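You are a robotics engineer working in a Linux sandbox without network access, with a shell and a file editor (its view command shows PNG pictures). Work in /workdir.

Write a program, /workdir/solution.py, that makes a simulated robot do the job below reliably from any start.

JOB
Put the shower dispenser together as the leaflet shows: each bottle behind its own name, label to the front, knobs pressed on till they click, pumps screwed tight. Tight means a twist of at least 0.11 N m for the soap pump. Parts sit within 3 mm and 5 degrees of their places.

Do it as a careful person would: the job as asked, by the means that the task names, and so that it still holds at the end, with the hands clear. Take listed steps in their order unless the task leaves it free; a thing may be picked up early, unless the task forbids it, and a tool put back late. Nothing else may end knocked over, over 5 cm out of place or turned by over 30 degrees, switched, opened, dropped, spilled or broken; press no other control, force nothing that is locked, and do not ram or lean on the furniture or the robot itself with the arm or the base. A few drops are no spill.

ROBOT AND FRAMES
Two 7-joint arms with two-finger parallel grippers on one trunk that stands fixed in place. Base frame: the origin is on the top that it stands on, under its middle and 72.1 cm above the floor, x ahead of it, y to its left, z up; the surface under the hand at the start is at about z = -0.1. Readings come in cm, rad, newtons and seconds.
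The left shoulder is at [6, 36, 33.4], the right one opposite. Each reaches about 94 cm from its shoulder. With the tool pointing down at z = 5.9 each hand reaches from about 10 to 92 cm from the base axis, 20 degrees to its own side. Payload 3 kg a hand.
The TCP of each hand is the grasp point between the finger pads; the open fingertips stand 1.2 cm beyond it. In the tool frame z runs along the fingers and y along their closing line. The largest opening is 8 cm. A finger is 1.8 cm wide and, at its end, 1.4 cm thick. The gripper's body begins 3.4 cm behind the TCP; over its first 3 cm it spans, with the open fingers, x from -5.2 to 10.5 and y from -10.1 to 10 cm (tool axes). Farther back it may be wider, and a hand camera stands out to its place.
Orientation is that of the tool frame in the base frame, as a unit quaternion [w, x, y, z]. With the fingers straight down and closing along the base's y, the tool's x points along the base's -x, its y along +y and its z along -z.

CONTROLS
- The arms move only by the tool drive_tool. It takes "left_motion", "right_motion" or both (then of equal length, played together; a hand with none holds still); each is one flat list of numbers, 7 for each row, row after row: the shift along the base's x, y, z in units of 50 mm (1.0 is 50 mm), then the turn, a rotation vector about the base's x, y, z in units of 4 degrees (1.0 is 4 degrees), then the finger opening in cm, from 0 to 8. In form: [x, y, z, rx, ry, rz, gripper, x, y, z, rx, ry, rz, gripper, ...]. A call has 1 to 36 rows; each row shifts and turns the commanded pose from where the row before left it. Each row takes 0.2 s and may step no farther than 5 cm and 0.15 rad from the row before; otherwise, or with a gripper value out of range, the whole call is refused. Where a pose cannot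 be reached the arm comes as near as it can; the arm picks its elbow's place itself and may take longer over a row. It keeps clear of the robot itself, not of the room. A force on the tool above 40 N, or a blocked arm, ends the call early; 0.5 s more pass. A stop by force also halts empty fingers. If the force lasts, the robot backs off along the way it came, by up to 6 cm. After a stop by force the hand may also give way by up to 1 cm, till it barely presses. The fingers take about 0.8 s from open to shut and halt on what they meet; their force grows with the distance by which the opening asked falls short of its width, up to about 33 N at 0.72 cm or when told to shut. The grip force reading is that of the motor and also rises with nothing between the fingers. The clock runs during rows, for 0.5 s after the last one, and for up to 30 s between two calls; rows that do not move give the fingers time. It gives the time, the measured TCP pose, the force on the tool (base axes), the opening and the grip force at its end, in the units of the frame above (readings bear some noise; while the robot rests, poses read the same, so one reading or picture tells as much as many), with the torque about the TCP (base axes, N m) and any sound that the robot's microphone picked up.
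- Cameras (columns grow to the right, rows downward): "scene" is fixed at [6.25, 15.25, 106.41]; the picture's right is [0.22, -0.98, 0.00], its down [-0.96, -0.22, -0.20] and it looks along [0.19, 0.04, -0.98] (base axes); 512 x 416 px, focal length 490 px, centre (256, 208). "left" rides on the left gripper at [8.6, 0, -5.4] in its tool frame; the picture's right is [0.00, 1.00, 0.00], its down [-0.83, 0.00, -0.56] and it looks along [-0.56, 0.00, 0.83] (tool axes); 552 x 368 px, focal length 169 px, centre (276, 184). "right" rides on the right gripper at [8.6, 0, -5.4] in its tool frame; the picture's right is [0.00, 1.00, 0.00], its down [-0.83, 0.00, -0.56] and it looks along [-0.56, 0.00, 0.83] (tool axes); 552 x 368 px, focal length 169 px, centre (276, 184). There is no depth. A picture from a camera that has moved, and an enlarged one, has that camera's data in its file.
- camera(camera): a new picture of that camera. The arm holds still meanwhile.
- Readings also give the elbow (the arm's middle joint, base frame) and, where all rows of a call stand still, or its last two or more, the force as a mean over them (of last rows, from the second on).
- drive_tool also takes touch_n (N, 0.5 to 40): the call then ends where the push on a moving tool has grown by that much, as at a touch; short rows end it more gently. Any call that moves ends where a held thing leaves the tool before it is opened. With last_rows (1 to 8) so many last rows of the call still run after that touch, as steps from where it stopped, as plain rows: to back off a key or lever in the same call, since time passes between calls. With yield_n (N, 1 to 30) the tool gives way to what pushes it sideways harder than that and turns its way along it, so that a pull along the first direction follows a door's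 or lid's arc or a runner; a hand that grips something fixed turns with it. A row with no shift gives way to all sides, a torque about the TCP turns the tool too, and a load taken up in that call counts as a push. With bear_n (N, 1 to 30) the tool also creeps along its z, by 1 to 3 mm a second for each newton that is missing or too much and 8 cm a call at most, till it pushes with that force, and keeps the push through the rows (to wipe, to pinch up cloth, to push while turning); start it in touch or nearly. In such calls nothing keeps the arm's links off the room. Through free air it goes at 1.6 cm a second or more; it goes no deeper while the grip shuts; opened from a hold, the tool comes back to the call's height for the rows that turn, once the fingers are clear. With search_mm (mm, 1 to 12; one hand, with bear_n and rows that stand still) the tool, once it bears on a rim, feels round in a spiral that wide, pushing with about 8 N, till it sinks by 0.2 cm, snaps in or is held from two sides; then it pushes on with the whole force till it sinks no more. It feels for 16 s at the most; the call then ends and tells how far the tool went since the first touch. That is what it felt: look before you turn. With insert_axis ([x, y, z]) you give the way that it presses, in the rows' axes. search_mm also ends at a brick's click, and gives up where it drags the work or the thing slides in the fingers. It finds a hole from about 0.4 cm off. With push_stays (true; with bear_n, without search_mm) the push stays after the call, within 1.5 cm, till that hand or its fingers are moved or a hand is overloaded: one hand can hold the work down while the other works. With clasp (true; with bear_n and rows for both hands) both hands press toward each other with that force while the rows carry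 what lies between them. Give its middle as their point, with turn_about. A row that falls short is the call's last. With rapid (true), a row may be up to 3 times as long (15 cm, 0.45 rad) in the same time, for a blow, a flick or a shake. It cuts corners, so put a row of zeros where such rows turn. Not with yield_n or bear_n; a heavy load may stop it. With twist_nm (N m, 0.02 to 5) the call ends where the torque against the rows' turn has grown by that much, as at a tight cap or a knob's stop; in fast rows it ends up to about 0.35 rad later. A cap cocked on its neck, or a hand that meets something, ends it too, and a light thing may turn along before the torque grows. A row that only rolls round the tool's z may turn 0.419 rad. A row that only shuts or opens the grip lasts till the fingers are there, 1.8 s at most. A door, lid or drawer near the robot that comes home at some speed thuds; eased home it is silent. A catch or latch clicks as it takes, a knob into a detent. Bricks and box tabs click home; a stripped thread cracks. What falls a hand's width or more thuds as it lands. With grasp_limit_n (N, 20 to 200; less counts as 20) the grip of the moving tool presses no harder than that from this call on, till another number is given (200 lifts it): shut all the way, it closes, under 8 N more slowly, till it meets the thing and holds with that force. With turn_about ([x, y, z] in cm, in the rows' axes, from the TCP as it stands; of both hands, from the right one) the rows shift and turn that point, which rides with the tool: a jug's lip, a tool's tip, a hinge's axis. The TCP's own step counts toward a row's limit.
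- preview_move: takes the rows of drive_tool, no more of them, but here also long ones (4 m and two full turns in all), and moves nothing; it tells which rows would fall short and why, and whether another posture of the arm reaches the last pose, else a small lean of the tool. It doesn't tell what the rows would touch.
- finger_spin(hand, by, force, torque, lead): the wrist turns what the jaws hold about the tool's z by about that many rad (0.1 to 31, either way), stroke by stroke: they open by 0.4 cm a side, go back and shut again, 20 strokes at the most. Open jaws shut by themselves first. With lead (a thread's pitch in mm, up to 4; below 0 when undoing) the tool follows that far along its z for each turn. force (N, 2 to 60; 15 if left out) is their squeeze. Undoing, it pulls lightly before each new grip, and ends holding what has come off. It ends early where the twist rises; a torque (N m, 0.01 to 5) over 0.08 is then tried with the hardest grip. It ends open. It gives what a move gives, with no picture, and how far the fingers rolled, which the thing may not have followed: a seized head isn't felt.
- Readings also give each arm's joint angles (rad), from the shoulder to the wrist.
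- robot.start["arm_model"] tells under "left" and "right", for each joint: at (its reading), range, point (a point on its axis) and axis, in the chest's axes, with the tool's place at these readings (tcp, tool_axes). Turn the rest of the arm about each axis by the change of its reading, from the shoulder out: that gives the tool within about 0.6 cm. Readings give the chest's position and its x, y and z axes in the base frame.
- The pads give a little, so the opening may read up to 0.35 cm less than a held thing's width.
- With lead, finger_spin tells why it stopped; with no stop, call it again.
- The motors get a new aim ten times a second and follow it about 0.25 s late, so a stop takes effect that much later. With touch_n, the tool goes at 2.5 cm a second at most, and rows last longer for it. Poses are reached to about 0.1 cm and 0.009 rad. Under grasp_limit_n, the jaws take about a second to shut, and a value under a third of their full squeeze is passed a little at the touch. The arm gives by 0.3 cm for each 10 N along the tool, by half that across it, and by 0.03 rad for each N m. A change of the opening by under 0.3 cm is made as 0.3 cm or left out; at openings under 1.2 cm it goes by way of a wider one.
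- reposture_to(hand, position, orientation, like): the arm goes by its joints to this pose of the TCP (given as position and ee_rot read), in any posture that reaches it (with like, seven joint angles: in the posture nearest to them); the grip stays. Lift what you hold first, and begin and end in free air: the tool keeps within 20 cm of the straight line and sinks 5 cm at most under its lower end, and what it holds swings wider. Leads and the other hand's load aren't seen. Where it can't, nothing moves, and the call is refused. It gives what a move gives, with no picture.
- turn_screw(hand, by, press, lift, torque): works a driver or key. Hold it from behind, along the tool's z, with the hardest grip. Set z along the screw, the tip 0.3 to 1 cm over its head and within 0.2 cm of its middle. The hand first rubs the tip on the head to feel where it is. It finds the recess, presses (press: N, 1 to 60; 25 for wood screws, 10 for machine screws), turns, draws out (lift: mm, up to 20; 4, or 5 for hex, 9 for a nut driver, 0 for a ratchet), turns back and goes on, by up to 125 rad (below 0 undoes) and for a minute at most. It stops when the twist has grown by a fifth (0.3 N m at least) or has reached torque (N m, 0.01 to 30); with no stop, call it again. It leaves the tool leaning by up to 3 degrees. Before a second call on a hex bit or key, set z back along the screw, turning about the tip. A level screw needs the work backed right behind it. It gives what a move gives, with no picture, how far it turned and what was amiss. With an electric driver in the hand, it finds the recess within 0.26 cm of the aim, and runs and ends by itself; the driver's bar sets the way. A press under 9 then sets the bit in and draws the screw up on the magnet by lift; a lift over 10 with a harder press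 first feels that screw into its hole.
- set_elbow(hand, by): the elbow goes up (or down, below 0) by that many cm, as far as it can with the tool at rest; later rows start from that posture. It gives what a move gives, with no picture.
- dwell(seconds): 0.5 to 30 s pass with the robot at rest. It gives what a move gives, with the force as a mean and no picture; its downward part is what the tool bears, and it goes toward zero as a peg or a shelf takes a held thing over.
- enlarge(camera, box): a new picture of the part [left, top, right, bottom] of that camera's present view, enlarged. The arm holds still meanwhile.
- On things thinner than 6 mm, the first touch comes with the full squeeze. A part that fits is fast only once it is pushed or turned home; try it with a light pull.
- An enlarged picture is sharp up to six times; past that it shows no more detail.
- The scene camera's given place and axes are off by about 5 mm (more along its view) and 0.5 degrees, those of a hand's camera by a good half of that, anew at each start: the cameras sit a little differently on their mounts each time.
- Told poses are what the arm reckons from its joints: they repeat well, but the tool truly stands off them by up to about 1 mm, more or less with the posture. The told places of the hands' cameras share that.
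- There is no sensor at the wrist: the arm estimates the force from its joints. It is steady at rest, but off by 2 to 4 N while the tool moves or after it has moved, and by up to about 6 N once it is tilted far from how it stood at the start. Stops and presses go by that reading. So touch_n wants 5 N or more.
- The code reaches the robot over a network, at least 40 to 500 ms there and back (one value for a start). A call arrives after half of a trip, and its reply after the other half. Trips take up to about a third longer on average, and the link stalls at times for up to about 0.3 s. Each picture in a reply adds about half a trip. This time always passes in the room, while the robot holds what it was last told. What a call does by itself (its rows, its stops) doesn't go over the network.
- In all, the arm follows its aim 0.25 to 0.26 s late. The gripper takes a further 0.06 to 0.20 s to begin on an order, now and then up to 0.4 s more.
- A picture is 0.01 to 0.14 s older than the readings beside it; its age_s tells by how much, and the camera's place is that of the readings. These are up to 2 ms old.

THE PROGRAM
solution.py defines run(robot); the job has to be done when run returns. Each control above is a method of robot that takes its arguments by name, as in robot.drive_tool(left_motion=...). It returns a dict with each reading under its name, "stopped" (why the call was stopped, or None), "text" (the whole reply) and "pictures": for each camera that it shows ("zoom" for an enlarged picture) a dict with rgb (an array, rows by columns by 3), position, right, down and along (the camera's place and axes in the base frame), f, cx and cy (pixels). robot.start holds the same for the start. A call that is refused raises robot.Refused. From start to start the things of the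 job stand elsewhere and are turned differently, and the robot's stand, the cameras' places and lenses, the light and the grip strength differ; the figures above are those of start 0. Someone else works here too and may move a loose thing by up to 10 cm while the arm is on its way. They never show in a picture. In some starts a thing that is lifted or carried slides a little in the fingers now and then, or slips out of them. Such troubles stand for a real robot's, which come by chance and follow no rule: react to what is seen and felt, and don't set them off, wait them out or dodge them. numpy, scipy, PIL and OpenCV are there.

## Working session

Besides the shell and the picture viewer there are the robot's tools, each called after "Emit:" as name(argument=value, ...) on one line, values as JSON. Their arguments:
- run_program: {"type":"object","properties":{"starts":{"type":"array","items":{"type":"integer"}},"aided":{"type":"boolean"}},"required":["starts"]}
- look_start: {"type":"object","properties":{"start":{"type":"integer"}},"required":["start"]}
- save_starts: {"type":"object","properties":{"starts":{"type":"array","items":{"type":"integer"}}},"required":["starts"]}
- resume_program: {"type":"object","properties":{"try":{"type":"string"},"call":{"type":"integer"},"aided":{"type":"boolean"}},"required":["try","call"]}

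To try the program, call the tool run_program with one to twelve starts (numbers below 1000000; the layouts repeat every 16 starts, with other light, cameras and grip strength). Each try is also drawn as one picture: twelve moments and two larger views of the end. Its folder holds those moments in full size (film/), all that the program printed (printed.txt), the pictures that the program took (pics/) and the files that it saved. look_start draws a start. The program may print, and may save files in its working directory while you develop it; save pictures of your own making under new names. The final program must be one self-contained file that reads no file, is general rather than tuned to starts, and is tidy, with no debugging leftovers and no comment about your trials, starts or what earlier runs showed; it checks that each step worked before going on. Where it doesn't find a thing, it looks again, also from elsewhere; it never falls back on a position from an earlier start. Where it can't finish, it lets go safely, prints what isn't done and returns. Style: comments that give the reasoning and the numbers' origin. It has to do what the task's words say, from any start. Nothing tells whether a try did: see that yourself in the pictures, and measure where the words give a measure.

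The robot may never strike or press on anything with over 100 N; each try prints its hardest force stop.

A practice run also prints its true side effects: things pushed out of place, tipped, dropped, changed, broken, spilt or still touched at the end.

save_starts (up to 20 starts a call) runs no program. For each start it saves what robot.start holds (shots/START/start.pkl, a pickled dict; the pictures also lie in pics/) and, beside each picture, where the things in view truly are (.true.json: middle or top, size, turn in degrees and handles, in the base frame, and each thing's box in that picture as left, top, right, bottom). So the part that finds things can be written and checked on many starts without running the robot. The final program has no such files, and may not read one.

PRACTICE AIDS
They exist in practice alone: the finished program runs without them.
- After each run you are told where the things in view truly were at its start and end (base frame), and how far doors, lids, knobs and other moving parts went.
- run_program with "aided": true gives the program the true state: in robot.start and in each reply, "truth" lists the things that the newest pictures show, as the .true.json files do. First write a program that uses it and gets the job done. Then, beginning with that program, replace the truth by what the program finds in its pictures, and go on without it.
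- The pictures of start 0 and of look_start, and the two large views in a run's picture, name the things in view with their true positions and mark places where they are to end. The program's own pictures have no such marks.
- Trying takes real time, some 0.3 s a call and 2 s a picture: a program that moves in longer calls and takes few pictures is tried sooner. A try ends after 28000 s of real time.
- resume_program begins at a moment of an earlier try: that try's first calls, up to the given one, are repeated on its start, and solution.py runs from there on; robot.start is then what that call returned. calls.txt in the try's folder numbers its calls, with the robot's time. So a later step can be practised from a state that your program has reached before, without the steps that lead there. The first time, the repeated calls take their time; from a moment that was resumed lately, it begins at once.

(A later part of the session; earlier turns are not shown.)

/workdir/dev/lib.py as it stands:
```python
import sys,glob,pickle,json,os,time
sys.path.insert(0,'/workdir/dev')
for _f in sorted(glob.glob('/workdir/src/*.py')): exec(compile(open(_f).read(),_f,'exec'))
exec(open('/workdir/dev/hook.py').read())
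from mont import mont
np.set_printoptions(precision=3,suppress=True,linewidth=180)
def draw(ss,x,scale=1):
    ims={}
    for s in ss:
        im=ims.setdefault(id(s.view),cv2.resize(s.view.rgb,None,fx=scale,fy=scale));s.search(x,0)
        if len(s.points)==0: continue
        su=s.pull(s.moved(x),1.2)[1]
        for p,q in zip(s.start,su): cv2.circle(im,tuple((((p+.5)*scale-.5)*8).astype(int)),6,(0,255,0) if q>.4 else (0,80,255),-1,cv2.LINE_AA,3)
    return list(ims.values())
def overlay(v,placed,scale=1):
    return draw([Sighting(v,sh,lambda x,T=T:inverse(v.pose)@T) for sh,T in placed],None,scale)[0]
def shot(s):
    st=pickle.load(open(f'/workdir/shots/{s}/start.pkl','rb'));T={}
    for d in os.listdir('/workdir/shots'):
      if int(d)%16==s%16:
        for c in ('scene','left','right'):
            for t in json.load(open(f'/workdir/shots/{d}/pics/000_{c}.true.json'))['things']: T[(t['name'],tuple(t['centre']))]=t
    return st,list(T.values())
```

Emit:
run_program(starts=[3013,3020,3021,3022,3023,3024,3025,3026,3027,3028,3029,3030], aided=true)

```text
start 3013: the program ran to its end; ended at 1598 s after 888 calls; force stops 0; side effects: none; picture: runs/060_start3013/film.png
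truly, at the start (base frame, cm): dispenser caddy middle [29.7, -21.5, 5.4], turned -74.0 degrees; drip dish middle [20.1, -53.7, 0.2], turned -96.0 degrees; shampoo bottle middle [14.5, -3.4, 5.4], turned -66.0 degrees; conditioner bottle middle [20.9, 10.4, 5.4], turned -86.0 degrees; body wash bottle middle [15.5, -12.6, 5.4], turned -84.0 degrees; locking bar middle [37.3, 5.4, 0.7], turned -93.0 degrees; lock knob middle [31.0, -39.0, 0.4], turned -97.0 degrees; soap pump middle [34.7, -44.5, 6.7], turned -93.0 degrees; soap pump middle [34.3, -51.5, 6.7], turned -93.0 degrees; soap pump middle [34.0, -58.5, 6.7], turned -93.0 degrees; leaflet middle [52.8, -14.6, 12.7], turned -92.0 degrees
truly, at the end (base frame, cm): dispenser caddy middle [29.7, -21.5, 5.4], turned -74.0 degrees; drip dish middle [26.9, -22.2, 1.0], turned 106.0 degrees; shampoo bottle middle [30.0, -14.3, 6.2], turned -75.0 degrees; conditioner bottle middle [31.9, -20.9, 6.2], turned -75.0 degrees; body wash bottle middle [33.8, -27.4, 6.2], turned -75.0 degrees; locking bar middle [31.8, -20.9, 9.6], turned 106.0 degrees; lock knob middle [28.8, -10.5, 11.1], turned 102.0 degrees; lock knob middle [34.9, -31.2, 11.1], turned -73.0 degrees; soap pump middle [29.0, -14.6, 8.2], turned -75.0 degrees; soap pump middle [30.9, -21.1, 8.2], turned -75.0 degrees; soap pump middle [32.8, -27.7, 8.2], turned -75.0 degrees; leaflet middle [52.8, -14.6, 12.7], turned -92.0 degrees
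shampoo bottle: the shampoo bottle slipped out of the fingers
shampoo bottle: the shampoo bottle slipped out of the fingers
body wash bottle: the body wash bottle is not where it was
The dispenser is put together.

start 3020: the program ran to its end; ended at 1114 s after 588 calls; force stops 0; side effects: none; picture: runs/060_start3020/film.png
truly, at the start (base frame, cm): dispenser caddy middle [38.9, -13.1, 5.7], turned -110.0 degrees; drip dish middle [19.8, -33.3, 0.5], turned -58.0 degrees; shampoo bottle middle [18.7, 4.0, 5.7], turned -109.0 degrees; conditioner bottle middle [35.6, 21.9, 5.7], turned -112.0 degrees; body wash bottle middle [29.0, 9.6, 5.7], turned -81.0 degrees; locking bar middle [43.1, 14.1, 1.0], turned -87.0 degrees; lock knob middle [29.3, -32.0, 0.7], turned -92.0 degrees; lock knob middle [23.5, -45.7, 0.7], turned -107.0 degrees; soap pump middle [42.8, -36.4, 7.0], turned -90.0 degrees; soap pump middle [42.9, -43.4, 7.0], turned -90.0 degrees; soap pump middle [42.9, -50.4, 7.0], turned -90.0 degrees; leaflet middle [66.3, -13.4, 13.0], turned -87.0 degrees
truly, at the end (base frame, cm): dispenser caddy middle [38.9, -13.1, 5.7], turned -110.0 degrees; drip dish middle [36.2, -12.2, 1.3], turned -110.0 degrees; shampoo bottle middle [43.3, -7.5, 6.5], turned -111.0 degrees; conditioner bottle middle [41.0, -13.9, 6.5], turned -111.0 degrees; body wash bottle middle [38.7, -20.3, 6.5], turned -111.0 degrees; locking bar middle [41.0, -13.8, 10.0], turned -110.0 degrees; lock knob middle [37.4, -24.0, 11.4], turned -59.0 degrees; lock knob middle [44.6, -3.7, 11.4], turned -37.0 degrees; soap pump middle [40.1, -13.5, 8.5], turned -109.0 degrees; soap pump middle [42.4, -7.1, 8.5], turned -110.0 degrees; soap pump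 middle [37.8, -19.9, 8.5], turned -110.0 degrees; leaflet middle [66.3, -13.4, 13.0], turned -87.0 degrees
The dispenser is put together.

start 3021: the program ran to its end; ended at 1435 s after 854 calls; force stops 0; side effects: none; picture: runs/060_start3021/film.png
truly, at the start (base frame, cm): dispenser caddy middle [32.2, -19.0, 5.3], turned -80.0 degrees; drip dish middle [21.5, -50.3, 0.0], turned -104.0 degrees; shampoo bottle middle [27.9, 7.9, 5.2], turned -99.0 degrees; conditioner bottle middle [15.4, 7.2, 5.2], turned -127.0 degrees; body wash bottle middle [17.2, -11.4, 5.2], turned -60.0 degrees; locking bar middle [37.3, 8.7, 0.6], turned -92.0 degrees; lock knob middle [32.3, -35.0, 0.3], turned -100.0 degrees; lock knob middle [28.6, -39.1, 0.3], turned -105.0 degrees; soap pump middle [40.5, -41.4, 6.5], turned -87.0 degrees; soap pump middle [40.9, -48.4, 6.5], turned -87.0 degrees; soap pump middle [41.3, -55.4, 6.5], turned -87.0 degrees; leaflet middle [62.1, -29.9, 12.6], turned -81.0 degrees
truly, at the end (base frame, cm): dispenser caddy middle [32.2, -19.0, 5.3], turned -80.0 degrees; drip dish middle [29.4, -19.6, 0.8], turned 100.0 degrees; shampoo bottle middle [33.2, -11.9, 6.0], turned -81.0 degrees; conditioner bottle middle [34.4, -18.6, 6.0], turned -81.0 degrees; body wash bottle middle [35.6, -25.3, 6.0], turned -81.0 degrees; locking bar middle [34.3, -18.6, 9.5], turned -80.0 degrees; lock knob middle [32.5, -8.0, 11.0], turned -90.0 degrees; lock knob middle [36.3, -29.2, 11.0], turned -93.0 degrees; soap pump middle [32.2, -12.1, 8.0], turned -81.0 degrees; soap pump middle [33.4, -18.8, 8.0], turned -80.0 degrees; soap pump middle [34.6, -25.5, 8.0], turned -79.0 degrees; leaflet middle [62.1, -29.9, 12.6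], turned -81.0 degrees
conditioner bottle: the conditioner bottle slipped out of the fingers
conditioner bottle: the fingers met something on their way round the conditioner bottle
conditioner bottle: the conditioner bottle slipped out of the fingers
The dispenser is put together.

start 3022: the program ran to its end; ended at 1178 s after 620 calls; force stops 0; side effects: none; picture: runs/060_start3022/film.png
truly, at the start (base frame, cm): dispenser caddy middle [30.4, -16.5, 5.2], turned -78.0 degrees; drip dish middle [24.1, -45.7, 0.0], turned -69.0 degrees; shampoo bottle middle [12.2, 6.1, 5.2], turned -87.0 degrees; conditioner bottle middle [24.3, 13.7, 5.2], turned -66.0 degrees; body wash bottle middle [13.9, -4.0, 5.2], turned -85.0 degrees; locking bar middle [37.1, 14.1, 0.5], turned -80.0 degrees; lock knob middle [30.3, -32.2, 0.2], turned -77.0 degrees; lock knob middle [34.7, -49.1, 0.2], turned -88.0 degrees; soap pump middle [41.5, -36.6, 6.5], turned -85.0 degrees; soap pump middle [42.2, -43.6, 6.5], turned -85.0 degrees; soap pump middle [42.8, -50.6, 6.5], turned -85.0 degrees; leaflet middle [60.3, -3.1, 12.5], turned -90.0 degrees
truly, at the end (base frame, cm): dispenser caddy middle [30.4, -16.5, 5.2], turned -78.0 degrees; drip dish middle [27.6, -17.0, 0.8], turned 102.0 degrees; shampoo bottle middle [31.2, -9.4, 6.0], turned -80.0 degrees; conditioner bottle middle [32.6, -16.1, 6.0], turned -80.0 degrees; body wash bottle middle [34.0, -22.7, 6.0], turned -80.0 degrees; locking bar middle [32.5, -16.1, 9.5], turned -78.0 degrees; lock knob middle [34.8, -26.7, 10.9], turned -125.0 degrees; lock knob middle [30.4, -5.5, 10.9], turned -132.0 degrees; soap pump middle [30.2, -9.6, 8.0], turned -78.0 degrees; soap pump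 middle [31.6, -16.3, 8.0], turned -79.0 degrees; soap pump middle [33.0, -22.9, 8.0], turned -79.0 degrees; leaflet middle [60.3, -3.1, 12.5], turned -90.0 degrees
The dispenser is put together.

start 3023: the program ran to its end; ended at 1122 s after 605 calls; force stops 0; side effects: none; picture: runs/060_start3023/film.png
truly, at the start (base frame, cm): dispenser caddy middle [42.8, -18.6, 5.6], turned -58.0 degrees; drip dish middle [23.1, -40.3, 0.3], turned -88.0 degrees; shampoo bottle middle [13.4, -1.0, 5.5], turned -42.0 degrees; conditioner bottle middle [21.4, 11.2, 5.5], turned -82.0 degrees; body wash bottle middle [17.6, -14.1, 5.5], turned -54.0 degrees; locking bar middle [39.0, 8.3, 0.9], turned -84.0 degrees; lock knob middle [35.7, -43.6, 0.6], turned -74.0 degrees; lock knob middle [39.5, -53.0, 0.6], turned -96.0 degrees; soap pump middle [44.4, -41.4, 6.8], turned -84.0 degrees; soap pump middle [45.2, -48.4, 6.8], turned -84.0 degrees; soap pump middle [45.9, -55.4, 6.8], turned -84.0 degrees; leaflet middle [66.3, -21.1, 12.8], turned -83.0 degrees
truly, at the end (base frame, cm): dispenser caddy middle [42.8, -18.6, 5.6], turned -58.0 degrees; drip dish middle [40.5, -20.2, 1.1], turned -58.0 degrees; shampoo bottle middle [41.1, -11.7, 6.3], turned -60.0 degrees; conditioner bottle middle [44.7, -17.4, 6.3], turned -59.0 degrees; body wash bottle middle [48.3, -23.2, 6.3], turned -59.0 degrees; locking bar middle [44.7, -17.5, 9.8], turned -58.0 degrees; lock knob middle [39.0, -8.3, 11.2], turned 28.0 degrees; lock knob middle [50.4, -26.6, 11.2], turned 24.0 degrees; soap pump middle [40.3, -12.2, 8.3], turned -59.0 degrees; soap pump middle [43.9, -18.0, 8.3], turned -59.0 degrees; soap pump middle [47.5, -23.8, 8.3],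 turned -58.0 degrees; leaflet middle [66.3, -21.1, 12.8], turned -83.0 degrees
shampoo bottle: the shampoo bottle has slid in the fingers, so its way is planned anew
The dispenser is put together.

start 3024: the program ran to its end; ended at 986 s after 583 calls; force stops 0; side effects: none; picture: runs/060_start3024/film.png
truly, at the start (base frame, cm): dispenser caddy middle [39.4, 28.3, 5.1], turned -102.0 degrees; drip dish middle [16.3, 7.1, -0.1], turned -77.0 degrees; shampoo bottle middle [28.1, 55.7, 5.1], turned -43.0 degrees; conditioner bottle middle [14.3, 57.1, 5.1], turned -129.0 degrees; body wash bottle middle [28.8, 44.9, 5.1], turned -89.0 degrees; locking bar middle [37.1, 56.2, 0.4], turned -84.0 degrees; lock knob middle [23.1, 6.1, 0.1], turned -102.0 degrees; lock knob middle [36.1, -1.5, 0.1], turned -98.0 degrees; soap pump middle [41.9, 6.4, 6.4], turned -84.0 degrees; soap pump middle [42.6, -0.5, 6.4], turned -84.0 degrees; soap pump middle [43.3, -7.5, 6.4], turned -84.0 degrees; leaflet middle [59.0, 33.9, 12.4], turned -85.0 degrees
truly, at the end (base frame, cm): dispenser caddy middle [39.4, 28.3, 5.1], turned -102.0 degrees; drip dish middle [36.6, 28.8, 0.7], turned 78.0 degrees; shampoo bottle middle [43.0, 34.5, 5.9], turned -103.0 degrees; conditioner bottle middle [41.6, 27.9, 5.9], turned -103.0 degrees; body wash bottle middle [40.2, 21.2, 5.9], turned -103.0 degrees; locking bar middle [41.6, 27.8, 9.4], turned -102.0 degrees; lock knob middle [43.8, 38.4, 10.8], turned -18.0 degrees; lock knob middle [39.4, 17.3, 10.8], turned -52.0 degrees; soap pump middle [39.2, 21.4, 7.9], turned -102.0 degrees; soap pump middle [40.6, 28.1, 7.9], turned -102.0 degrees; soap pump middle [42.0, 34.7, 7.9], turned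 -102.0 degrees; leaflet middle [59.0, 33.9, 12.4], turned -85.0 degrees
The dispenser is put together.

start 3025: the program ran to its end; ended at 698 s after 399 calls; force stops 0; side effects: none; picture: runs/060_start3025/film.png
truly, at the start (base frame, cm): dispenser caddy middle [37.7, 24.5, 5.4], turned -68.0 degrees; drip dish middle [22.1, 9.9, 0.2], turned -81.0 degrees; shampoo bottle middle [20.1, 53.1, 5.4], turned -82.0 degrees; conditioner bottle middle [27.5, 64.0, 5.4], turned -132.0 degrees; body wash bottle middle [29.6, 42.9, 5.4], turned -104.0 degrees; locking bar middle [38.9, 53.1, 0.7], turned -91.0 degrees; lock knob middle [34.8, 7.3, 0.4], turned -99.0 degrees; lock knob middle [29.6, 5.3, 0.4], turned -114.0 degrees; soap pump middle [38.3, 3.1, 6.7], turned -91.0 degrees; soap pump middle [38.2, -3.9, 6.7], turned -91.0 degrees; soap pump middle [38.1, -10.9, 6.7], turned -91.0 degrees; leaflet middle [59.4, 28.4, 12.7], turned -89.0 degrees
truly, at the end (base frame, cm): dispenser caddy middle [37.7, 24.5, 5.4], turned -68.0 degrees; drip dish middle [35.1, 23.4, 1.0], turned 112.0 degrees; shampoo bottle middle [37.2, 31.7, 6.2], turned -68.0 degrees; conditioner bottle middle [39.8, 25.3, 6.2], turned -68.0 degrees; body wash bottle middle [42.3, 19.0, 6.2], turned -68.0 degrees; locking bar middle [45.8, 34.5, -0.2], turned 98.0 degrees; lock knob middle [34.8, 7.3, 0.4], turned -99.0 degrees; lock knob middle [29.6, 5.3, 0.4], turned -114.0 degrees; soap pump middle [38.3, 3.1, 6.7], turned -91.0 degrees; soap pump middle [38.2, -3.9, 6.7], turned -91.0 degrees; soap pump middle [38.1, -10.9, 6.7], turned -91.0 degrees; leaflet middle [59.4, 28.4, 12.7], turned -89.0 degrees
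drip dish: the drip dish slipped out of the fingers
locking bar: the locking bar slipped out of the fingers
locking bar: the locking bar lies too much askew for its usual holds
locking bar: no hand can get at the locking bar
locking bar: no hand can get at the locking bar
locking bar: the locking bar lies too much askew for its usual holds
locking bar: no hand can get at the locking bar
locking bar: no hand can get at the locking bar
locking bar: the locking bar lies too much askew for its usual holds
locking bar: no hand can get at the locking bar
locking bar: no hand can get at the locking bar
locking bar: the locking bar lies too much askew for its usual holds
locking bar: no hand can get at the locking bar
locking bar: no hand can get at the locking bar
locking bar: the locking bar lies too much askew for its usual holds
locking bar: no hand can get at the locking bar
locking bar: no hand can get at the locking bar
locking bar: the locking bar lies too much askew for its usual holds
locking bar: no hand can get at the locking bar
locking bar: no hand can get at the locking bar
locking bar: the locking bar lies too much askew for its usual holds
Not done: locking bar, first knob, second knob, first pump, second pump, third pump

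start 3026: the program ran to its end; ended at 1022 s after 609 calls; force stops 0; side effects: none; picture: runs/060_start3026/film.png
truly, at the start (base frame, cm): dispenser caddy middle [40.7, -19.9, 5.4], turned -82.0 degrees; drip dish middle [29.3, -40.5, 0.1], turned -75.0 degrees; shampoo bottle middle [23.4, 5.8, 5.3], turned -66.0 degrees; conditioner bottle middle [26.1, 17.1, 5.3], turned -66.0 degrees; body wash bottle middle [15.9, -12.8, 5.3], turned -105.0 degrees; locking bar middle [39.6, 8.2, 0.7], turned -84.0 degrees; lock knob middle [38.3, -38.4, 0.4], turned -95.0 degrees; lock knob middle [39.3, -51.8, 0.4], turned -117.0 degrees; soap pump middle [44.9, -41.6, 6.6], turned -84.0 degrees; soap pump middle [45.7, -48.5, 6.6], turned -84.0 degrees; soap pump middle [46.4, -55.5, 6.6], turned -84.0 degrees; leaflet middle [59.2, -25.0, 12.6], turned -84.0 degrees
truly, at the end (base frame, cm): dispenser caddy middle [35.9, -17.9, 5.4], turned -85.0 degrees; drip dish middle [33.2, -18.2, 0.9], turned 95.0 degrees; shampoo bottle middle [37.6, -10.9, 6.1], turned -87.0 degrees; conditioner bottle middle [38.2, -17.7, 6.1], turned -87.0 degrees; body wash bottle middle [38.7, -24.5, 6.1], turned -87.0 degrees; locking bar middle [38.1, -17.8, 9.6], turned -85.0 degrees; lock knob middle [39.1, -28.5, 11.0], turned -100.0 degrees; lock knob middle [37.2, -7.0, 11.0], turned -69.0 degrees; soap pump middle [36.6, -11.0, 8.1], turned -85.0 degrees; soap pump middle [37.7, -24.6, 8.1], turned -85.0 degrees; soap pump middle [37.2, -17.8, 8.1], turned -85.0 degrees; leaflet middle [59.2, -25.0, 12.6], turned -84.0 degrees
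looking round: the pictures of the caddy do not agree
The dispenser is put together.

start 3027: the program ran to its end; ended at 1157 s after 601 calls; force stops 0; side effects: none; picture: runs/060_start3027/film.png
truly, at the start (base frame, cm): dispenser caddy middle [39.1, -25.3, 5.7], turned -94.0 degrees; drip dish middle [23.6, -50.3, 0.5], turned -57.0 degrees; shampoo bottle middle [16.3, -5.7, 5.7], turned -70.0 degrees; conditioner bottle middle [30.5, 14.1, 5.7], turned -106.0 degrees; body wash bottle middle [29.0, -2.5, 5.7], turned -113.0 degrees; locking bar middle [41.3, 6.2, 1.0], turned -87.0 degrees; lock knob middle [33.4, -46.6, 0.7], turned -102.0 degrees; lock knob middle [34.2, -55.7, 0.7], turned -62.0 degrees; soap pump middle [42.8, -44.5, 7.0], turned -89.0 degrees; soap pump middle [42.9, -51.5, 7.0], turned -89.0 degrees; soap pump middle [43.1, -58.4, 7.0], turned -89.0 degrees; leaflet middle [63.2, -15.7, 13.0], turned -80.0 degrees
truly, at the end (base frame, cm): dispenser caddy middle [39.1, -25.3, 5.7], turned -94.0 degrees; drip dish middle [36.4, -25.2, 1.3], turned 86.0 degrees; shampoo bottle middle [41.8, -18.7, 6.5], turned -95.0 degrees; conditioner bottle middle [41.4, -25.5, 6.5], turned -95.0 degrees; body wash bottle middle [40.9, -32.3, 6.5], turned -95.0 degrees; locking bar middle [41.4, -25.5, 10.0], turned -94.0 degrees; lock knob middle [40.7, -36.3, 11.4], turned -72.0 degrees; lock knob middle [42.1, -14.7, 11.4], turned 147.0 degrees; soap pump middle [40.8, -18.7, 8.5], turned -94.0 degrees; soap pump middle [40.4, -25.4, 8.5], turned -94.0 degrees; soap pump middle [39.9, -32.2, 8.5], turned -94.0 degrees; leaflet middle [63.2, -15.7, 13.0], turned -80.0 degrees
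first knob: the first knob is not where it was
The dispenser is put together.

start 3028: the program ran to its end; ended at 1149 s after 645 calls; force stops 0; side effects: none; picture: runs/060_start3028/film.png
truly, at the start (base frame, cm): dispenser caddy middle [39.7, -20.9, 5.3], turned -63.0 degrees; drip dish middle [21.3, -45.5, 0.1], turned -73.0 degrees; shampoo bottle middle [31.1, 10.2, 5.3], turned -77.0 degrees; conditioner bottle middle [19.7, 11.1, 5.3], turned -118.0 degrees; body wash bottle middle [22.7, -3.3, 5.3], turned -79.0 degrees; locking bar middle [44.3, 10.0, 0.6], turned -96.0 degrees; lock knob middle [23.1, -30.2, 0.3], turned -125.0 degrees; lock knob middle [29.9, -47.1, 0.3], turned -107.0 degrees; soap pump middle [39.5, -40.5, 6.6], turned -95.0 degrees; soap pump middle [38.8, -47.5, 6.6], turned -95.0 degrees; soap pump middle [38.2, -54.5, 6.6], turned -95.0 degrees; leaflet middle [63.5, -32.3, 12.6], turned -95.0 degrees
truly, at the end (base frame, cm): dispenser caddy middle [39.7, -20.9, 5.3], turned -63.0 degrees; drip dish middle [37.3, -22.2, 0.9], turned 117.0 degrees; shampoo bottle middle [38.7, -13.8, 6.1], turned -65.0 degrees; conditioner bottle middle [41.8, -19.9, 6.1], turned -65.0 degrees; body wash bottle middle [44.8, -25.9, 6.1], turned -65.0 degrees; locking bar middle [41.7, -19.9, 9.6], turned -63.0 degrees; lock knob middle [36.9, -10.2, 11.0], turned -67.0 degrees; soap pump middle [40.9, -20.3, 8.1], turned -64.0 degrees; soap pump middle [43.9, -26.4, 8.1], turned -64.0 degrees; soap pump middle [37.8, -14.2, 8.1], turned -64.0 degrees; leaflet middle [63.5, -32.3, 12.6], turned -95.0 degrees
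drip dish: the drip dish has slid in the fingers, so its way is planned anew
drip dish: the drip dish slipped out of the fingers
The dispenser is put together.

start 3029: the program ran to its end; ended at 1161 s after 665 calls; force stops 0; side effects: none; picture: runs/060_start3029/film.png
truly, at the start (base frame, cm): dispenser caddy middle [29.7, -21.5, 5.2], turned -74.0 degrees; drip dish middle [20.1, -53.7, -0.1], turned -96.0 degrees; shampoo bottle middle [14.5, -3.4, 5.1], turned -66.0 degrees; conditioner bottle middle [20.9, 10.4, 5.1], turned -86.0 degrees; body wash bottle middle [15.5, -12.6, 5.1], turned -84.0 degrees; locking bar middle [37.3, 5.4, 0.5], turned -93.0 degrees; lock knob middle [31.0, -39.0, 0.2], turned -97.0 degrees; lock knob middle [14.9, -46.6, 0.2], turned -87.0 degrees; soap pump middle [34.7, -44.5, 6.4], turned -93.0 degrees; soap pump middle [34.3, -51.5, 6.4], turned -93.0 degrees; soap pump middle [34.0, -58.5, 6.4], turned -93.0 degrees; leaflet middle [52.8, -14.6, 12.4], turned -92.0 degrees
truly, at the end (base frame, cm): dispenser caddy middle [29.7, -21.5, 5.2], turned -74.0 degrees; drip dish middle [27.0, -22.3, 0.7], turned 106.0 degrees; shampoo bottle middle [30.0, -14.3, 5.9], turned -75.0 degrees; conditioner bottle middle [31.9, -20.9, 5.9], turned -75.0 degrees; body wash bottle middle [33.8, -27.4, 5.9], turned -75.0 degrees; locking bar middle [31.8, -20.9, 9.4], turned 106.0 degrees; lock knob middle [28.8, -10.5, 10.8], turned 100.0 degrees; lock knob middle [34.9, -31.2, 10.8], turned -72.0 degrees; soap pump middle [29.0, -14.6, 7.9], turned -74.0 degrees; soap pump middle [30.9, -21.1, 7.9], turned -75.0 degrees; soap pump middle [32.8, -27.7, 7.9], turned -74.0 degrees; leaflet middle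 [52.8, -14.6, 12.4], turned -92.0 degrees
The dispenser is put together.

start 3030: the program ran to its end; ended at 998 s after 598 calls; force stops 0; side effects: none; picture: runs/060_start3030/film.png
truly, at the start (base frame, cm): dispenser caddy middle [36.9, -14.2, 5.7], turned -105.0 degrees; drip dish middle [24.1, -42.4, 0.4], turned -68.0 degrees; shampoo bottle middle [17.1, 12.4, 5.6], turned -72.0 degrees; conditioner bottle middle [31.4, 14.9, 5.6], turned -136.0 degrees; body wash bottle middle [19.5, 1.8, 5.6], turned -119.0 degrees; locking bar middle [39.6, 14.7, 1.0], turned -90.0 degrees; lock knob middle [34.0, -33.8, 0.7], turned -70.0 degrees; lock knob middle [33.2, -40.7, 0.7], turned -122.0 degrees; soap pump middle [39.9, -35.3, 6.9], turned -90.0 degrees; soap pump middle [39.9, -42.3, 6.9], turned -90.0 degrees; soap pump middle [40.0, -49.3, 6.9], turned -90.0 degrees; leaflet middle [60.9, -15.6, 12.9], turned -81.0 degrees
truly, at the end (base frame, cm): dispenser caddy middle [36.9, -14.2, 5.7], turned -105.0 degrees; drip dish middle [34.2, -13.5, 1.2], turned 75.0 degrees; shampoo bottle middle [40.8, -8.2, 6.4], turned -106.0 degrees; conditioner bottle middle [39.1, -14.8, 6.4], turned -106.0 degrees; body wash bottle middle [37.3, -21.4, 6.4], turned -106.0 degrees; locking bar middle [39.0, -14.8, 9.9], turned -105.0 degrees; lock knob middle [36.3, -25.3, 11.3], turned -86.0 degrees; lock knob middle [41.8, -4.4, 11.3], turned -160.0 degrees; soap pump middle [39.8, -8.0, 8.4], turned -105.0 degrees; soap pump middle [38.1, -14.6, 8.4], turned -105.0 degrees; soap pump middle [36.4, -21.1, 8.4], turned -105.0 degrees; leaflet middle [60.9, -15.6, 12.9], turned -81.0 degrees
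The dispenser is put together.
```

View /workdir/runs/060_start3025/film.png

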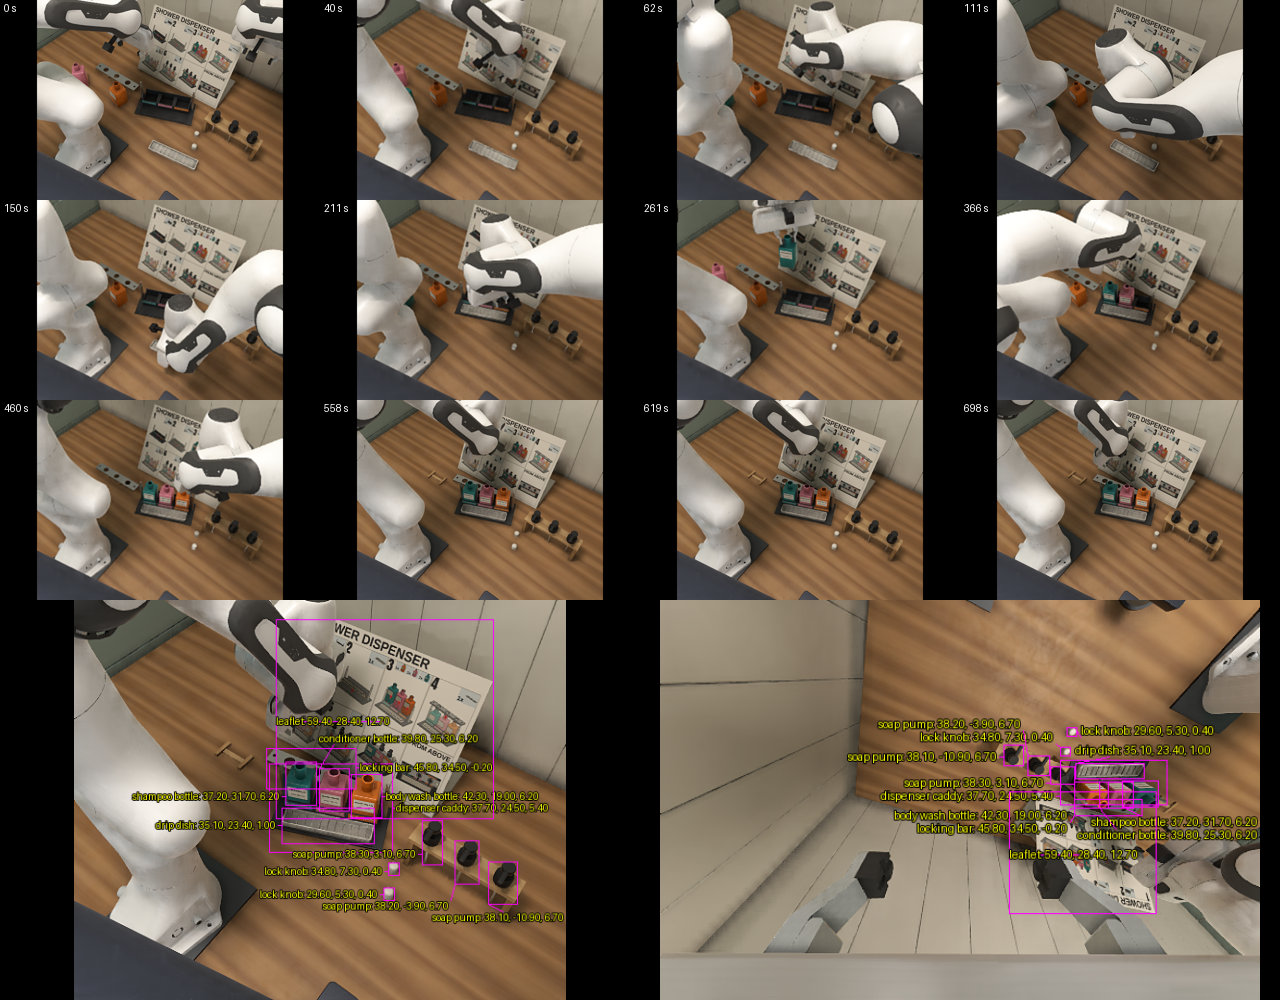

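```bash
cd /workdir && grep -v "trial \[\|ripple\|label" runs/060_start3025/log.txt | cut -c1-190 | sed -n '/checkpoint 4/,$p' | head -60; ls runs/060_start3025 | grep "ck_\|v0" | tr '\n' ' '; cat src/20_*.py
```

```text
checkpoint 4 call 260
take locking bar left 0.76 [0.00 0.00 1.33 yaw 180.0 tilt 180.0] [-0.48  0.34 -0.    2.76 -0.    0.04  1.08]
   legs 2 drift [-0.    0.    0.01 -0.    0.02  0.01 -0.02]
find locking bar 0.64 [38.77 53.05 0.42 yaw 89.5 tilt 0.0]
   width 3.92
   grip [-0.01  0.04  0.11] [-0.27  0.34  0.13] 0.84
locking bar: the locking bar slipped out of the fingers
TROUBLE at call 279
checkpoint t279 call 279
seek locking bar 0.72 [45.60 34.61 -0.45 yaw 98.2 tilt 0.0]
checkpoint x297 call 297
   in seat? locking bar 0.29 [39.74 25.68 9.47 yaw -68.1 tilt 0.0]
examined locking bar 0.72 [45.68 34.57 -0.62 yaw 98.2 tilt 2.6]
locking bar: the locking bar lies too much askew for its usual holds
TROUBLE at call 297
checkpoint t297 call 297
locking bar: no hand can get at the locking bar
TROUBLE at call 297
checkpoint t297 call 297
locking bar: no hand can get at the locking bar
TROUBLE at call 297
checkpoint t297 call 297
seek locking bar 0.73 [45.62 34.65 -0.44 yaw 98.2 tilt 0.0]
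checkpoint x314 call 314
   in seat? locking bar 0.27 [39.76 25.63 9.45 yaw -68.1 tilt 0.0]
examined locking bar 0.72 [45.68 34.56 -0.61 yaw 98.2 tilt 2.5]
locking bar: the locking bar lies too much askew for its usual holds
TROUBLE at call 314
checkpoint t314 call 314
locking bar: no hand can get at the locking bar
TROUBLE at call 314
checkpoint t314 call 314
locking bar: no hand can get at the locking bar
TROUBLE at call 314
checkpoint t314 call 314
seek locking bar 0.74 [45.62 34.63 -0.44 yaw 98.2 tilt 0.0]
checkpoint x331 call 331
   in seat? locking bar 0.29 [39.74 25.66 9.51 yaw -68.1 tilt 0.0]
examined locking bar 0.72 [45.69 34.57 -0.61 yaw -81.8 tilt 2.8]
locking bar: the locking bar lies too much askew for its usual holds
TROUBLE at call 331
checkpoint t331 call 331
locking bar: no hand can get at the locking bar
TROUBLE at call 331
checkpoint t331 call 331
locking bar: no hand can get at the locking bar
TROUBLE at call 331
checkpoint t331 call 331
seek locking bar 0.73 [45.63 34.65 -0.44 yaw 98.2 tilt 0.0]
checkpoint x348 call 348
   in seat? locking bar 0.27 [39.75 25.66 9.37 yaw -68.1 tilt 0.0]
examined locking bar 0.72 [45.68 34.56 -0.61 yaw 98.2 tilt 2.6]
locking bar: the locking bar lies too much askew for its usual holds
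TROUBLE at call 348
checkpoint t348 call 348
locking bar: no hand can get at the locking bar
TROUBLE at call 348
checkpoint t348 call 348
locking bar: no hand can get at the locking bar
TROUBLE at call 348
ck_0.pkl ck_1.pkl ck_2.pkl ck_3.pkl ck_4.pkl ck_t279.pkl ck_t297.pkl ck_t314.pkl ck_t331.pkl ck_t348.pkl ck_t365.pkl ck_t382.pkl ck_t399.pkl ck_t61.pkl ck_x297.pkl ck_x314.pkl ck_x331.pkl ck_x348.pkl ck_x365.pkl ck_x382.pkl ck_x399.pkl ck_x80.pkl v001_pick.jpg v002_exam.jpg v003_exam.jpg v004_exam.jpg v005_pick.jpg v006_grip.jpg v007_caddy.jpg v008_grip.jpg v009_caddy.jpg v010_seat.jpg v011_pick.jpg v012_pick.jpg v013_grip.jpg v014_caddy.jpg v015_grip.jpg v016_caddy.jpg v017_seat.jpg v018_pick.jpg v019_pick.jpg v020_grip.jpg v021_caddy.jpg v022_grip.jpg v023_caddy.jpg v024_seat.jpg v025_pick.jpg v026_pick.jpg v027_pick.jpg v028_grip.jpg v029_caddy.jpg v030_grip.jpg v031_caddy.jpg v032_seat.jpg v033_pick.jpg v034_grip.jpg v035_exam.jpg v036_exam.jpg v037_exam.jpg v038_exam.jpg v039_exam.jpg v040_exam.jpg v041_exam.jpg v042_exam.jpg v043_exam.jpg v044_exam.jpg v045_exam.jpg v046_exam.jpg v047_exam.jpg v048_exam.jpg v049_exam.jpg v050_exam.jpg v051_exam.jpg v052_exam.jpg v053_exam.jpg v054_exam.jpg v055_exam.jpg # ---------------------------------------------------------------------------
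# The parts. Sizes (cm) are measured from calibrated close-up pictures.
# A part's origin is under its middle, x runs along it and -y is its front.
# ---------------------------------------------------------------------------

FLOOR = 0.8                 # of the caddy's pockets
ROW_Y = 2.25                # the line of pockets and posts
PITCH = 6.8                 # from pocket to pocket
POST_X = 10.8
SHOULDER = 9.8              # of the seated bottles: the bar lies on it
BAR_THICK = 0.8
BAR_REST = 0.9              # height of the wooden rest that the bar comes on
BOTTLE_HIGH = 11.9
KNOB_HIGH = 2.0
FINGERTIP = 1.2             # beyond the grasp point
DISH_Y = -2.85
RIB_PITCH = 1.58            # of the ribs in the dish
RACK_HIGH = 9.4             # the pumps' collars stand on the rack's top
PUMP_TOP = 4.5              # above the collar's lower rim, which is the pump's origin
TUBE = 8.8                  # below it
THREAD_TOP = 11.5           # height of the collar's rim in the caddy where the thread takes it
LEAD = 0.3                  # of the thread, per turn
THREAD = 4 * np.pi          # it is two turns long, so the nozzle ends as it was set on

CADDY = Shape([
    box(-12, 12, -5.55, 5.55, 0, 0.55),
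    box(-9.8, 9.8, -0.77, -0.43, 0.3, 4.1),
    box(-9.8, 9.8, 4.95, 5.25, 0.3, 4.75),
    box(-9.7, 9.7, -5.15, -4.95, 0.3, 1.0),
    *[solid for s in (1, -1) for solid in (
        box(s * 2.7, s * 4.1, -0.5, 5.0, 0.3, 3.45),
        box(s * 9.5, s * 9.79, -0.5, 5.0, 0.3, 3.45),
        box(s * 9.5, s * 9.69, -5.0, -0.6, 0.3, 1.0),
        lathe([(0.6, 0.3), (0.6, 9.7)], s * POST_X, ROW_Y, 20),
        lathe([(0.4, 9), (0.4, 11.65), (0.26, 11.95)], s * POST_X, ROW_Y, 20))]], 0.5)
# Openings are drawn as thin lids, which gives their rims as edges.
DISH = Shape([rounded(9.4, 2.0, 0.5, [(0.2, 0), (0, 0.4), (0, 1.4), (0.1, 1.5)]),
              rounded(9.08, 1.68, 0.2, [(0, 1.45), (0, 1.501)])])
BOTTLE = Shape([rounded(2.6, 2.6, 0.5, [(0.49, 0), (0.25, 0.07), (0.07, 0.25), (0, 0.5),
                                        (0, 8.5), (0.07, 8.75), (0.25, 8.93), (0.49, 9)]),
                lathe([(1.2, 8.5), (1.2, 11.8), (1.1, BOTTLE_HIGH)]),
                lathe([(0.89, 11.85), (0.89, BOTTLE_HIGH + 0.001)])], 0.25)
BAR = Shape([box(-12, 12, -2, 2, 0, BAR_THICK),
             *[lathe([(r, 0.75), (r, BAR_THICK + 0.001)], x)
               for x, r in ((-POST_X, 0.46), (-PITCH, 1.29), (0, 1.29), (PITCH, 1.29), (POST_X, 0.46))]])
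KNOB = Shape([lathe([(0.95, 0), (0.95, 1.55), (0.8, 1.83), (0.4, KNOB_HIGH)]),
              lathe([(0.42, -0.001), (0.42, 0.05)])], 0.12)
PUMP = Shape([lathe([(1.6, 0), (1.6, 1.8), (1.42, 2.1)]),
              lathe([(0.44, 1), (0.44, 3.6)]),
              lathe([(1.15, 3.3), (1.15, 4.4), (1.06, PUMP_TOP)]),
              box(-0.39, 0.39, -3.58, -0.5, 3.75, 4.3),
              lathe([(0.25, -TUBE), (0.25, 1)], sides=12),
              lathe([(0.48, -1.8), (0.48, 1)], sides=12)], 0.2)
NOZZLE = Shape(PUMP.solids[3:4], 0.2)
RACK_HOLES = [(x, 0, RACK_HIGH) for x in (-7, 0, 7)]
RACK = Shape([box(-10.5, 10.5, -2.1, 2.1, 8.5, RACK_HIGH),
              box(-10.49, -9.5, -2.09, 2.09, 0, 9), box(9.5, 10.49, -2.09, 2.09, 0, 9),
              *[lathe([(0.58, z - 0.05), (0.58, z + 0.001)], x) for x, _, z in RACK_HOLES]], 0.4)
LEAFLET_LEAN = shift(0, -9.65, 0.15) @ spin(x=rad(-30))
LEAFLET = Shape([apply(LEAFLET_LEAN, box(-21, 21, 0, 0.2, 0, 30.4))], 1.5)
LEAFLET_BERTH = Shape([box(-23, 23, -0.8, 2, 0, 32)], 30)      # it is only seen from afar, so it gets more room

# One finger, from its pad's face (y = 0) outward, in tool axes: dark pad, metal tip, shank.
FINGER = Shape([np.array([(s * x, y, z) for s in (1, -1) for x, y, z in corners]) for corners in (
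    ((0.88, 0, -0.54), (1.09, 0.83, -0.71), (0.88, 0, 0.8), (0.7, 0, 1.11), (0.4, 0, 1.21),
     (1.09, 0.83, 0.74), (0.85, 0.83, 1.0)),
    ((1.08, 0.8, -0.7), (1.08, 1.29, -0.7), (1.08, 0.8, 0.74), (1.08, 1.29, 0.64), (0.85, 1.25, 0.95)),
    ((1.07, 0.69, -0.72), (1.07, 1.43, -0.72), (1.07, 1.85, -2.6), (1.07, 2.6, -2.6),
     (1.07, 1.85, -3.7), (1.07, 2.6, -3.7)))], 0.08)
PALM = Shape([box(-2.2, 2.2, -30, 30, -9, -3.55)], 9)
```

```bash
cd /workdir && for r in runs/*; do if [ -f $r/solution.py ] && [ -f $r/printed.txt ] && ! grep -q "induc\|DROP\|forced" $r/solution.py; then n=$(echo $r | cut -c6-8); if [ $((10#$n)) -ge 20 ]; then echo "$r $(grep -c . $r/printed.txt) $(grep -o 'the [a-z ]* slipped' $r/printed.txt | sed 's/the //;s/ slipped//' | awk '{print $NF}' | tr '\n' ',') $(grep -c 'put together' $r/printed.txt)"; fi; fi; done > /tmp/sl.txt; wc -l /tmp/sl.txt; cut -c6-8 /tmp/sl.txt | uniq -c | tr '\n' ' '; echo; grep -o "dish,\|bottle,\|bar,\|knob,\|pump," /tmp/sl.txt | sort | uniq -c; grep "bar,\|knob,\|pump," /tmp/sl.txt; cat dev/r6.py; cat dev/kpick.py | head -60
```

```text
182 /tmp/sl.txt
      1 020       1 021       1 022       1 023       3 024       3 025       1 026      12 027      12 028       1 029       1 030      12 031      12 033       2 034      12 035       1 036       2 037       2 038      12 039       1 040      12 041      12 042       4 043       6 044       1 046       1 048       3 049      12 050       1 051       1 052       1 053       1 054       1 055       1 056       1 057       7 058      12 059      12 060 
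      4 bar,
     34 bottle,
     30 dish,
      3 knob,
      1 pump,
runs/025_start8 21 pump, 0
runs/039_start103 4 knob,knob, 1
runs/041_start124 3 knob, 1
runs/043_start1005 9 dish,bar, 1
runs/050_start2011 3 bar, 1
runs/058_start2011 5 bottle,bar, 1
runs/060_start3025 22 dish,bar, 0
# practice only: lets parts fall on purpose at a random moment of their carriage, to exercise the recovery
DROPS={0:.9,1:.6,2:.5,3:.5,4:.3,5:.2,6:.2,7:.15,8:.1,9:.1}
_call=Body.call;_plan={};_rng=[]
def call_(b,control,**a):
    if not _rng: _rng.append(np.random.default_rng(int(b.robot.start['pictures']['scene']['rgb'].sum())%100000))
    rng=_rng[0];robot=b.robot
    h=a.get('hand') or ('left' if 'left_motion' in a else 'right');l=b.load[h]
    if l and l[0].seat is None and control in('drive_tool','reposture_to'):
        part=l[0]
        if part not in _plan: _plan[part]=rng.integers(1,7) if rng.uniform()<DROPS[b.room.things.index(part)-3] else -1
        w=b.opening(h)+1.2;key=h+'_motion';rows=np.reshape(a.get(key,np.zeros(7)),(-1,7))
        if control=='reposture_to' or np.linalg.norm(rows[:,:3].sum(0))>.8:
            _plan[part]-=1
            if _plan[part]==0:
                if control=='drive_tool':
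                    k=rng.integers(len(rows));rows[k:,6]=w;robot.drive_tool(**{**a,key:rows[:k+1].ravel().tolist()})
                else: _call(b,control,**a);robot.drive_tool(**{key:[0,0,0,0,0,0,w]*2})
                print('INDUCED',part.name,'call',robot.n) #DEV
                robot.dwell(seconds=1);control,a='drive_tool',{key:[0.]*7*3}
    return _call(b,control,**a)
Body.call=call_
def print(*a,**k):
    if 'file' in k: return builtins.print(*a,**k)
    builtins.print(*a,file=_log,flush=True)
    if str(a[0]).startswith(('Not done','Stopped','The disp')): builtins.print(str(a[0])[:60])
"share of landing places next to obstacles that have no pick: python kpick.py idx:rest:near n"
from fake import *
import lib;lib.print=lambda *a,**k:None
N=int(sys.argv[1]);jobs={}
for case in sys.argv[2:]:
    idx,rest,near=case.split(':');idx=int(idx);rng=np.random.default_rng(idx);bad=[];t0=time.time()
    for n in range(N):
        s=n%16;j=fake_job(s);k=j.kit;j.room.cruise=BOTTLE_HIGH;j.room.bar_rest=k.bar.pose
        for b,x in zip(k.bottles,(-1,0,1)): b.seats=[shift(x*PITCH,ROW_Y,FLOOR)]
        for p in k.parts[:idx]: k.put(p,k.free_seats(p)[0])
        part=k.parts[idx];sh=part.shape
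        R={'up':np.eye(4),'lie':lying(sh),'edge':resting(sh,spin(x=np.pi/2)),'down':resting(sh,spin(x=np.pi))}[rest]
        real=[(LEAFLET,p) for _,p in [(0,k.leaflet.pose)]]
        leaf=(Shape([box(-21,21,0,30,0,30)],30),k.leaflet.pose@LEAFLET_LEAN)
        allb=Blocks(j.room.placed([part,k.leaflet])+[leaf]+j.body.fixed)
        tgt=Blocks({'leaf':[leaf],'caddy':[(CADDY,k.caddy.pose)],'rack':[(RACK,k.rack.pose)],'foot':j.body.fixed}[near])
        balls=load_balls(sh,np.eye(4))*[1,1,1,0];spots=j.room.spots(1.,4.)
        while 1:
            yaw=heading(k.leaflet.pose)+rng.integers(2)*np.pi+rng.normal(0,.15,500) if near=='leaf' and n%3 else rng.uniform(0,7,500)
            T=np.array([frame(spots[rng.integers(len(spots))]+[*rng.uniform(0,1,2),0])@spin(z=y)@R for y in yaw])
            c=carried(T,balls);ok=(allb.gap(*c)>0)&(tgt.gap(*c)<1.5)&(j.room.wall_gap(*c)>0)&(np.linalg.norm(T[:,:2,3]-k.caddy.pose[:2,3],axis=1)<40)&(apply(inverse(k.leaflet.pose),T[:,:3,3])[:,1]<-9)
            if ok.any(): break
        part.pose=T[ok][0];part.askew=part.fallen=rest!='up'
        if not j.handling.picks(part):
            part.wedged=True;p=j.handling.picks(part)
            if not p or not j.handling.relays(part,p): bad.append(n if not p else -n)
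    builtins.print(case,f'{len(bad)}/{N}',bad,f'{time.time()-t0:.0f}s',flush=True)
```

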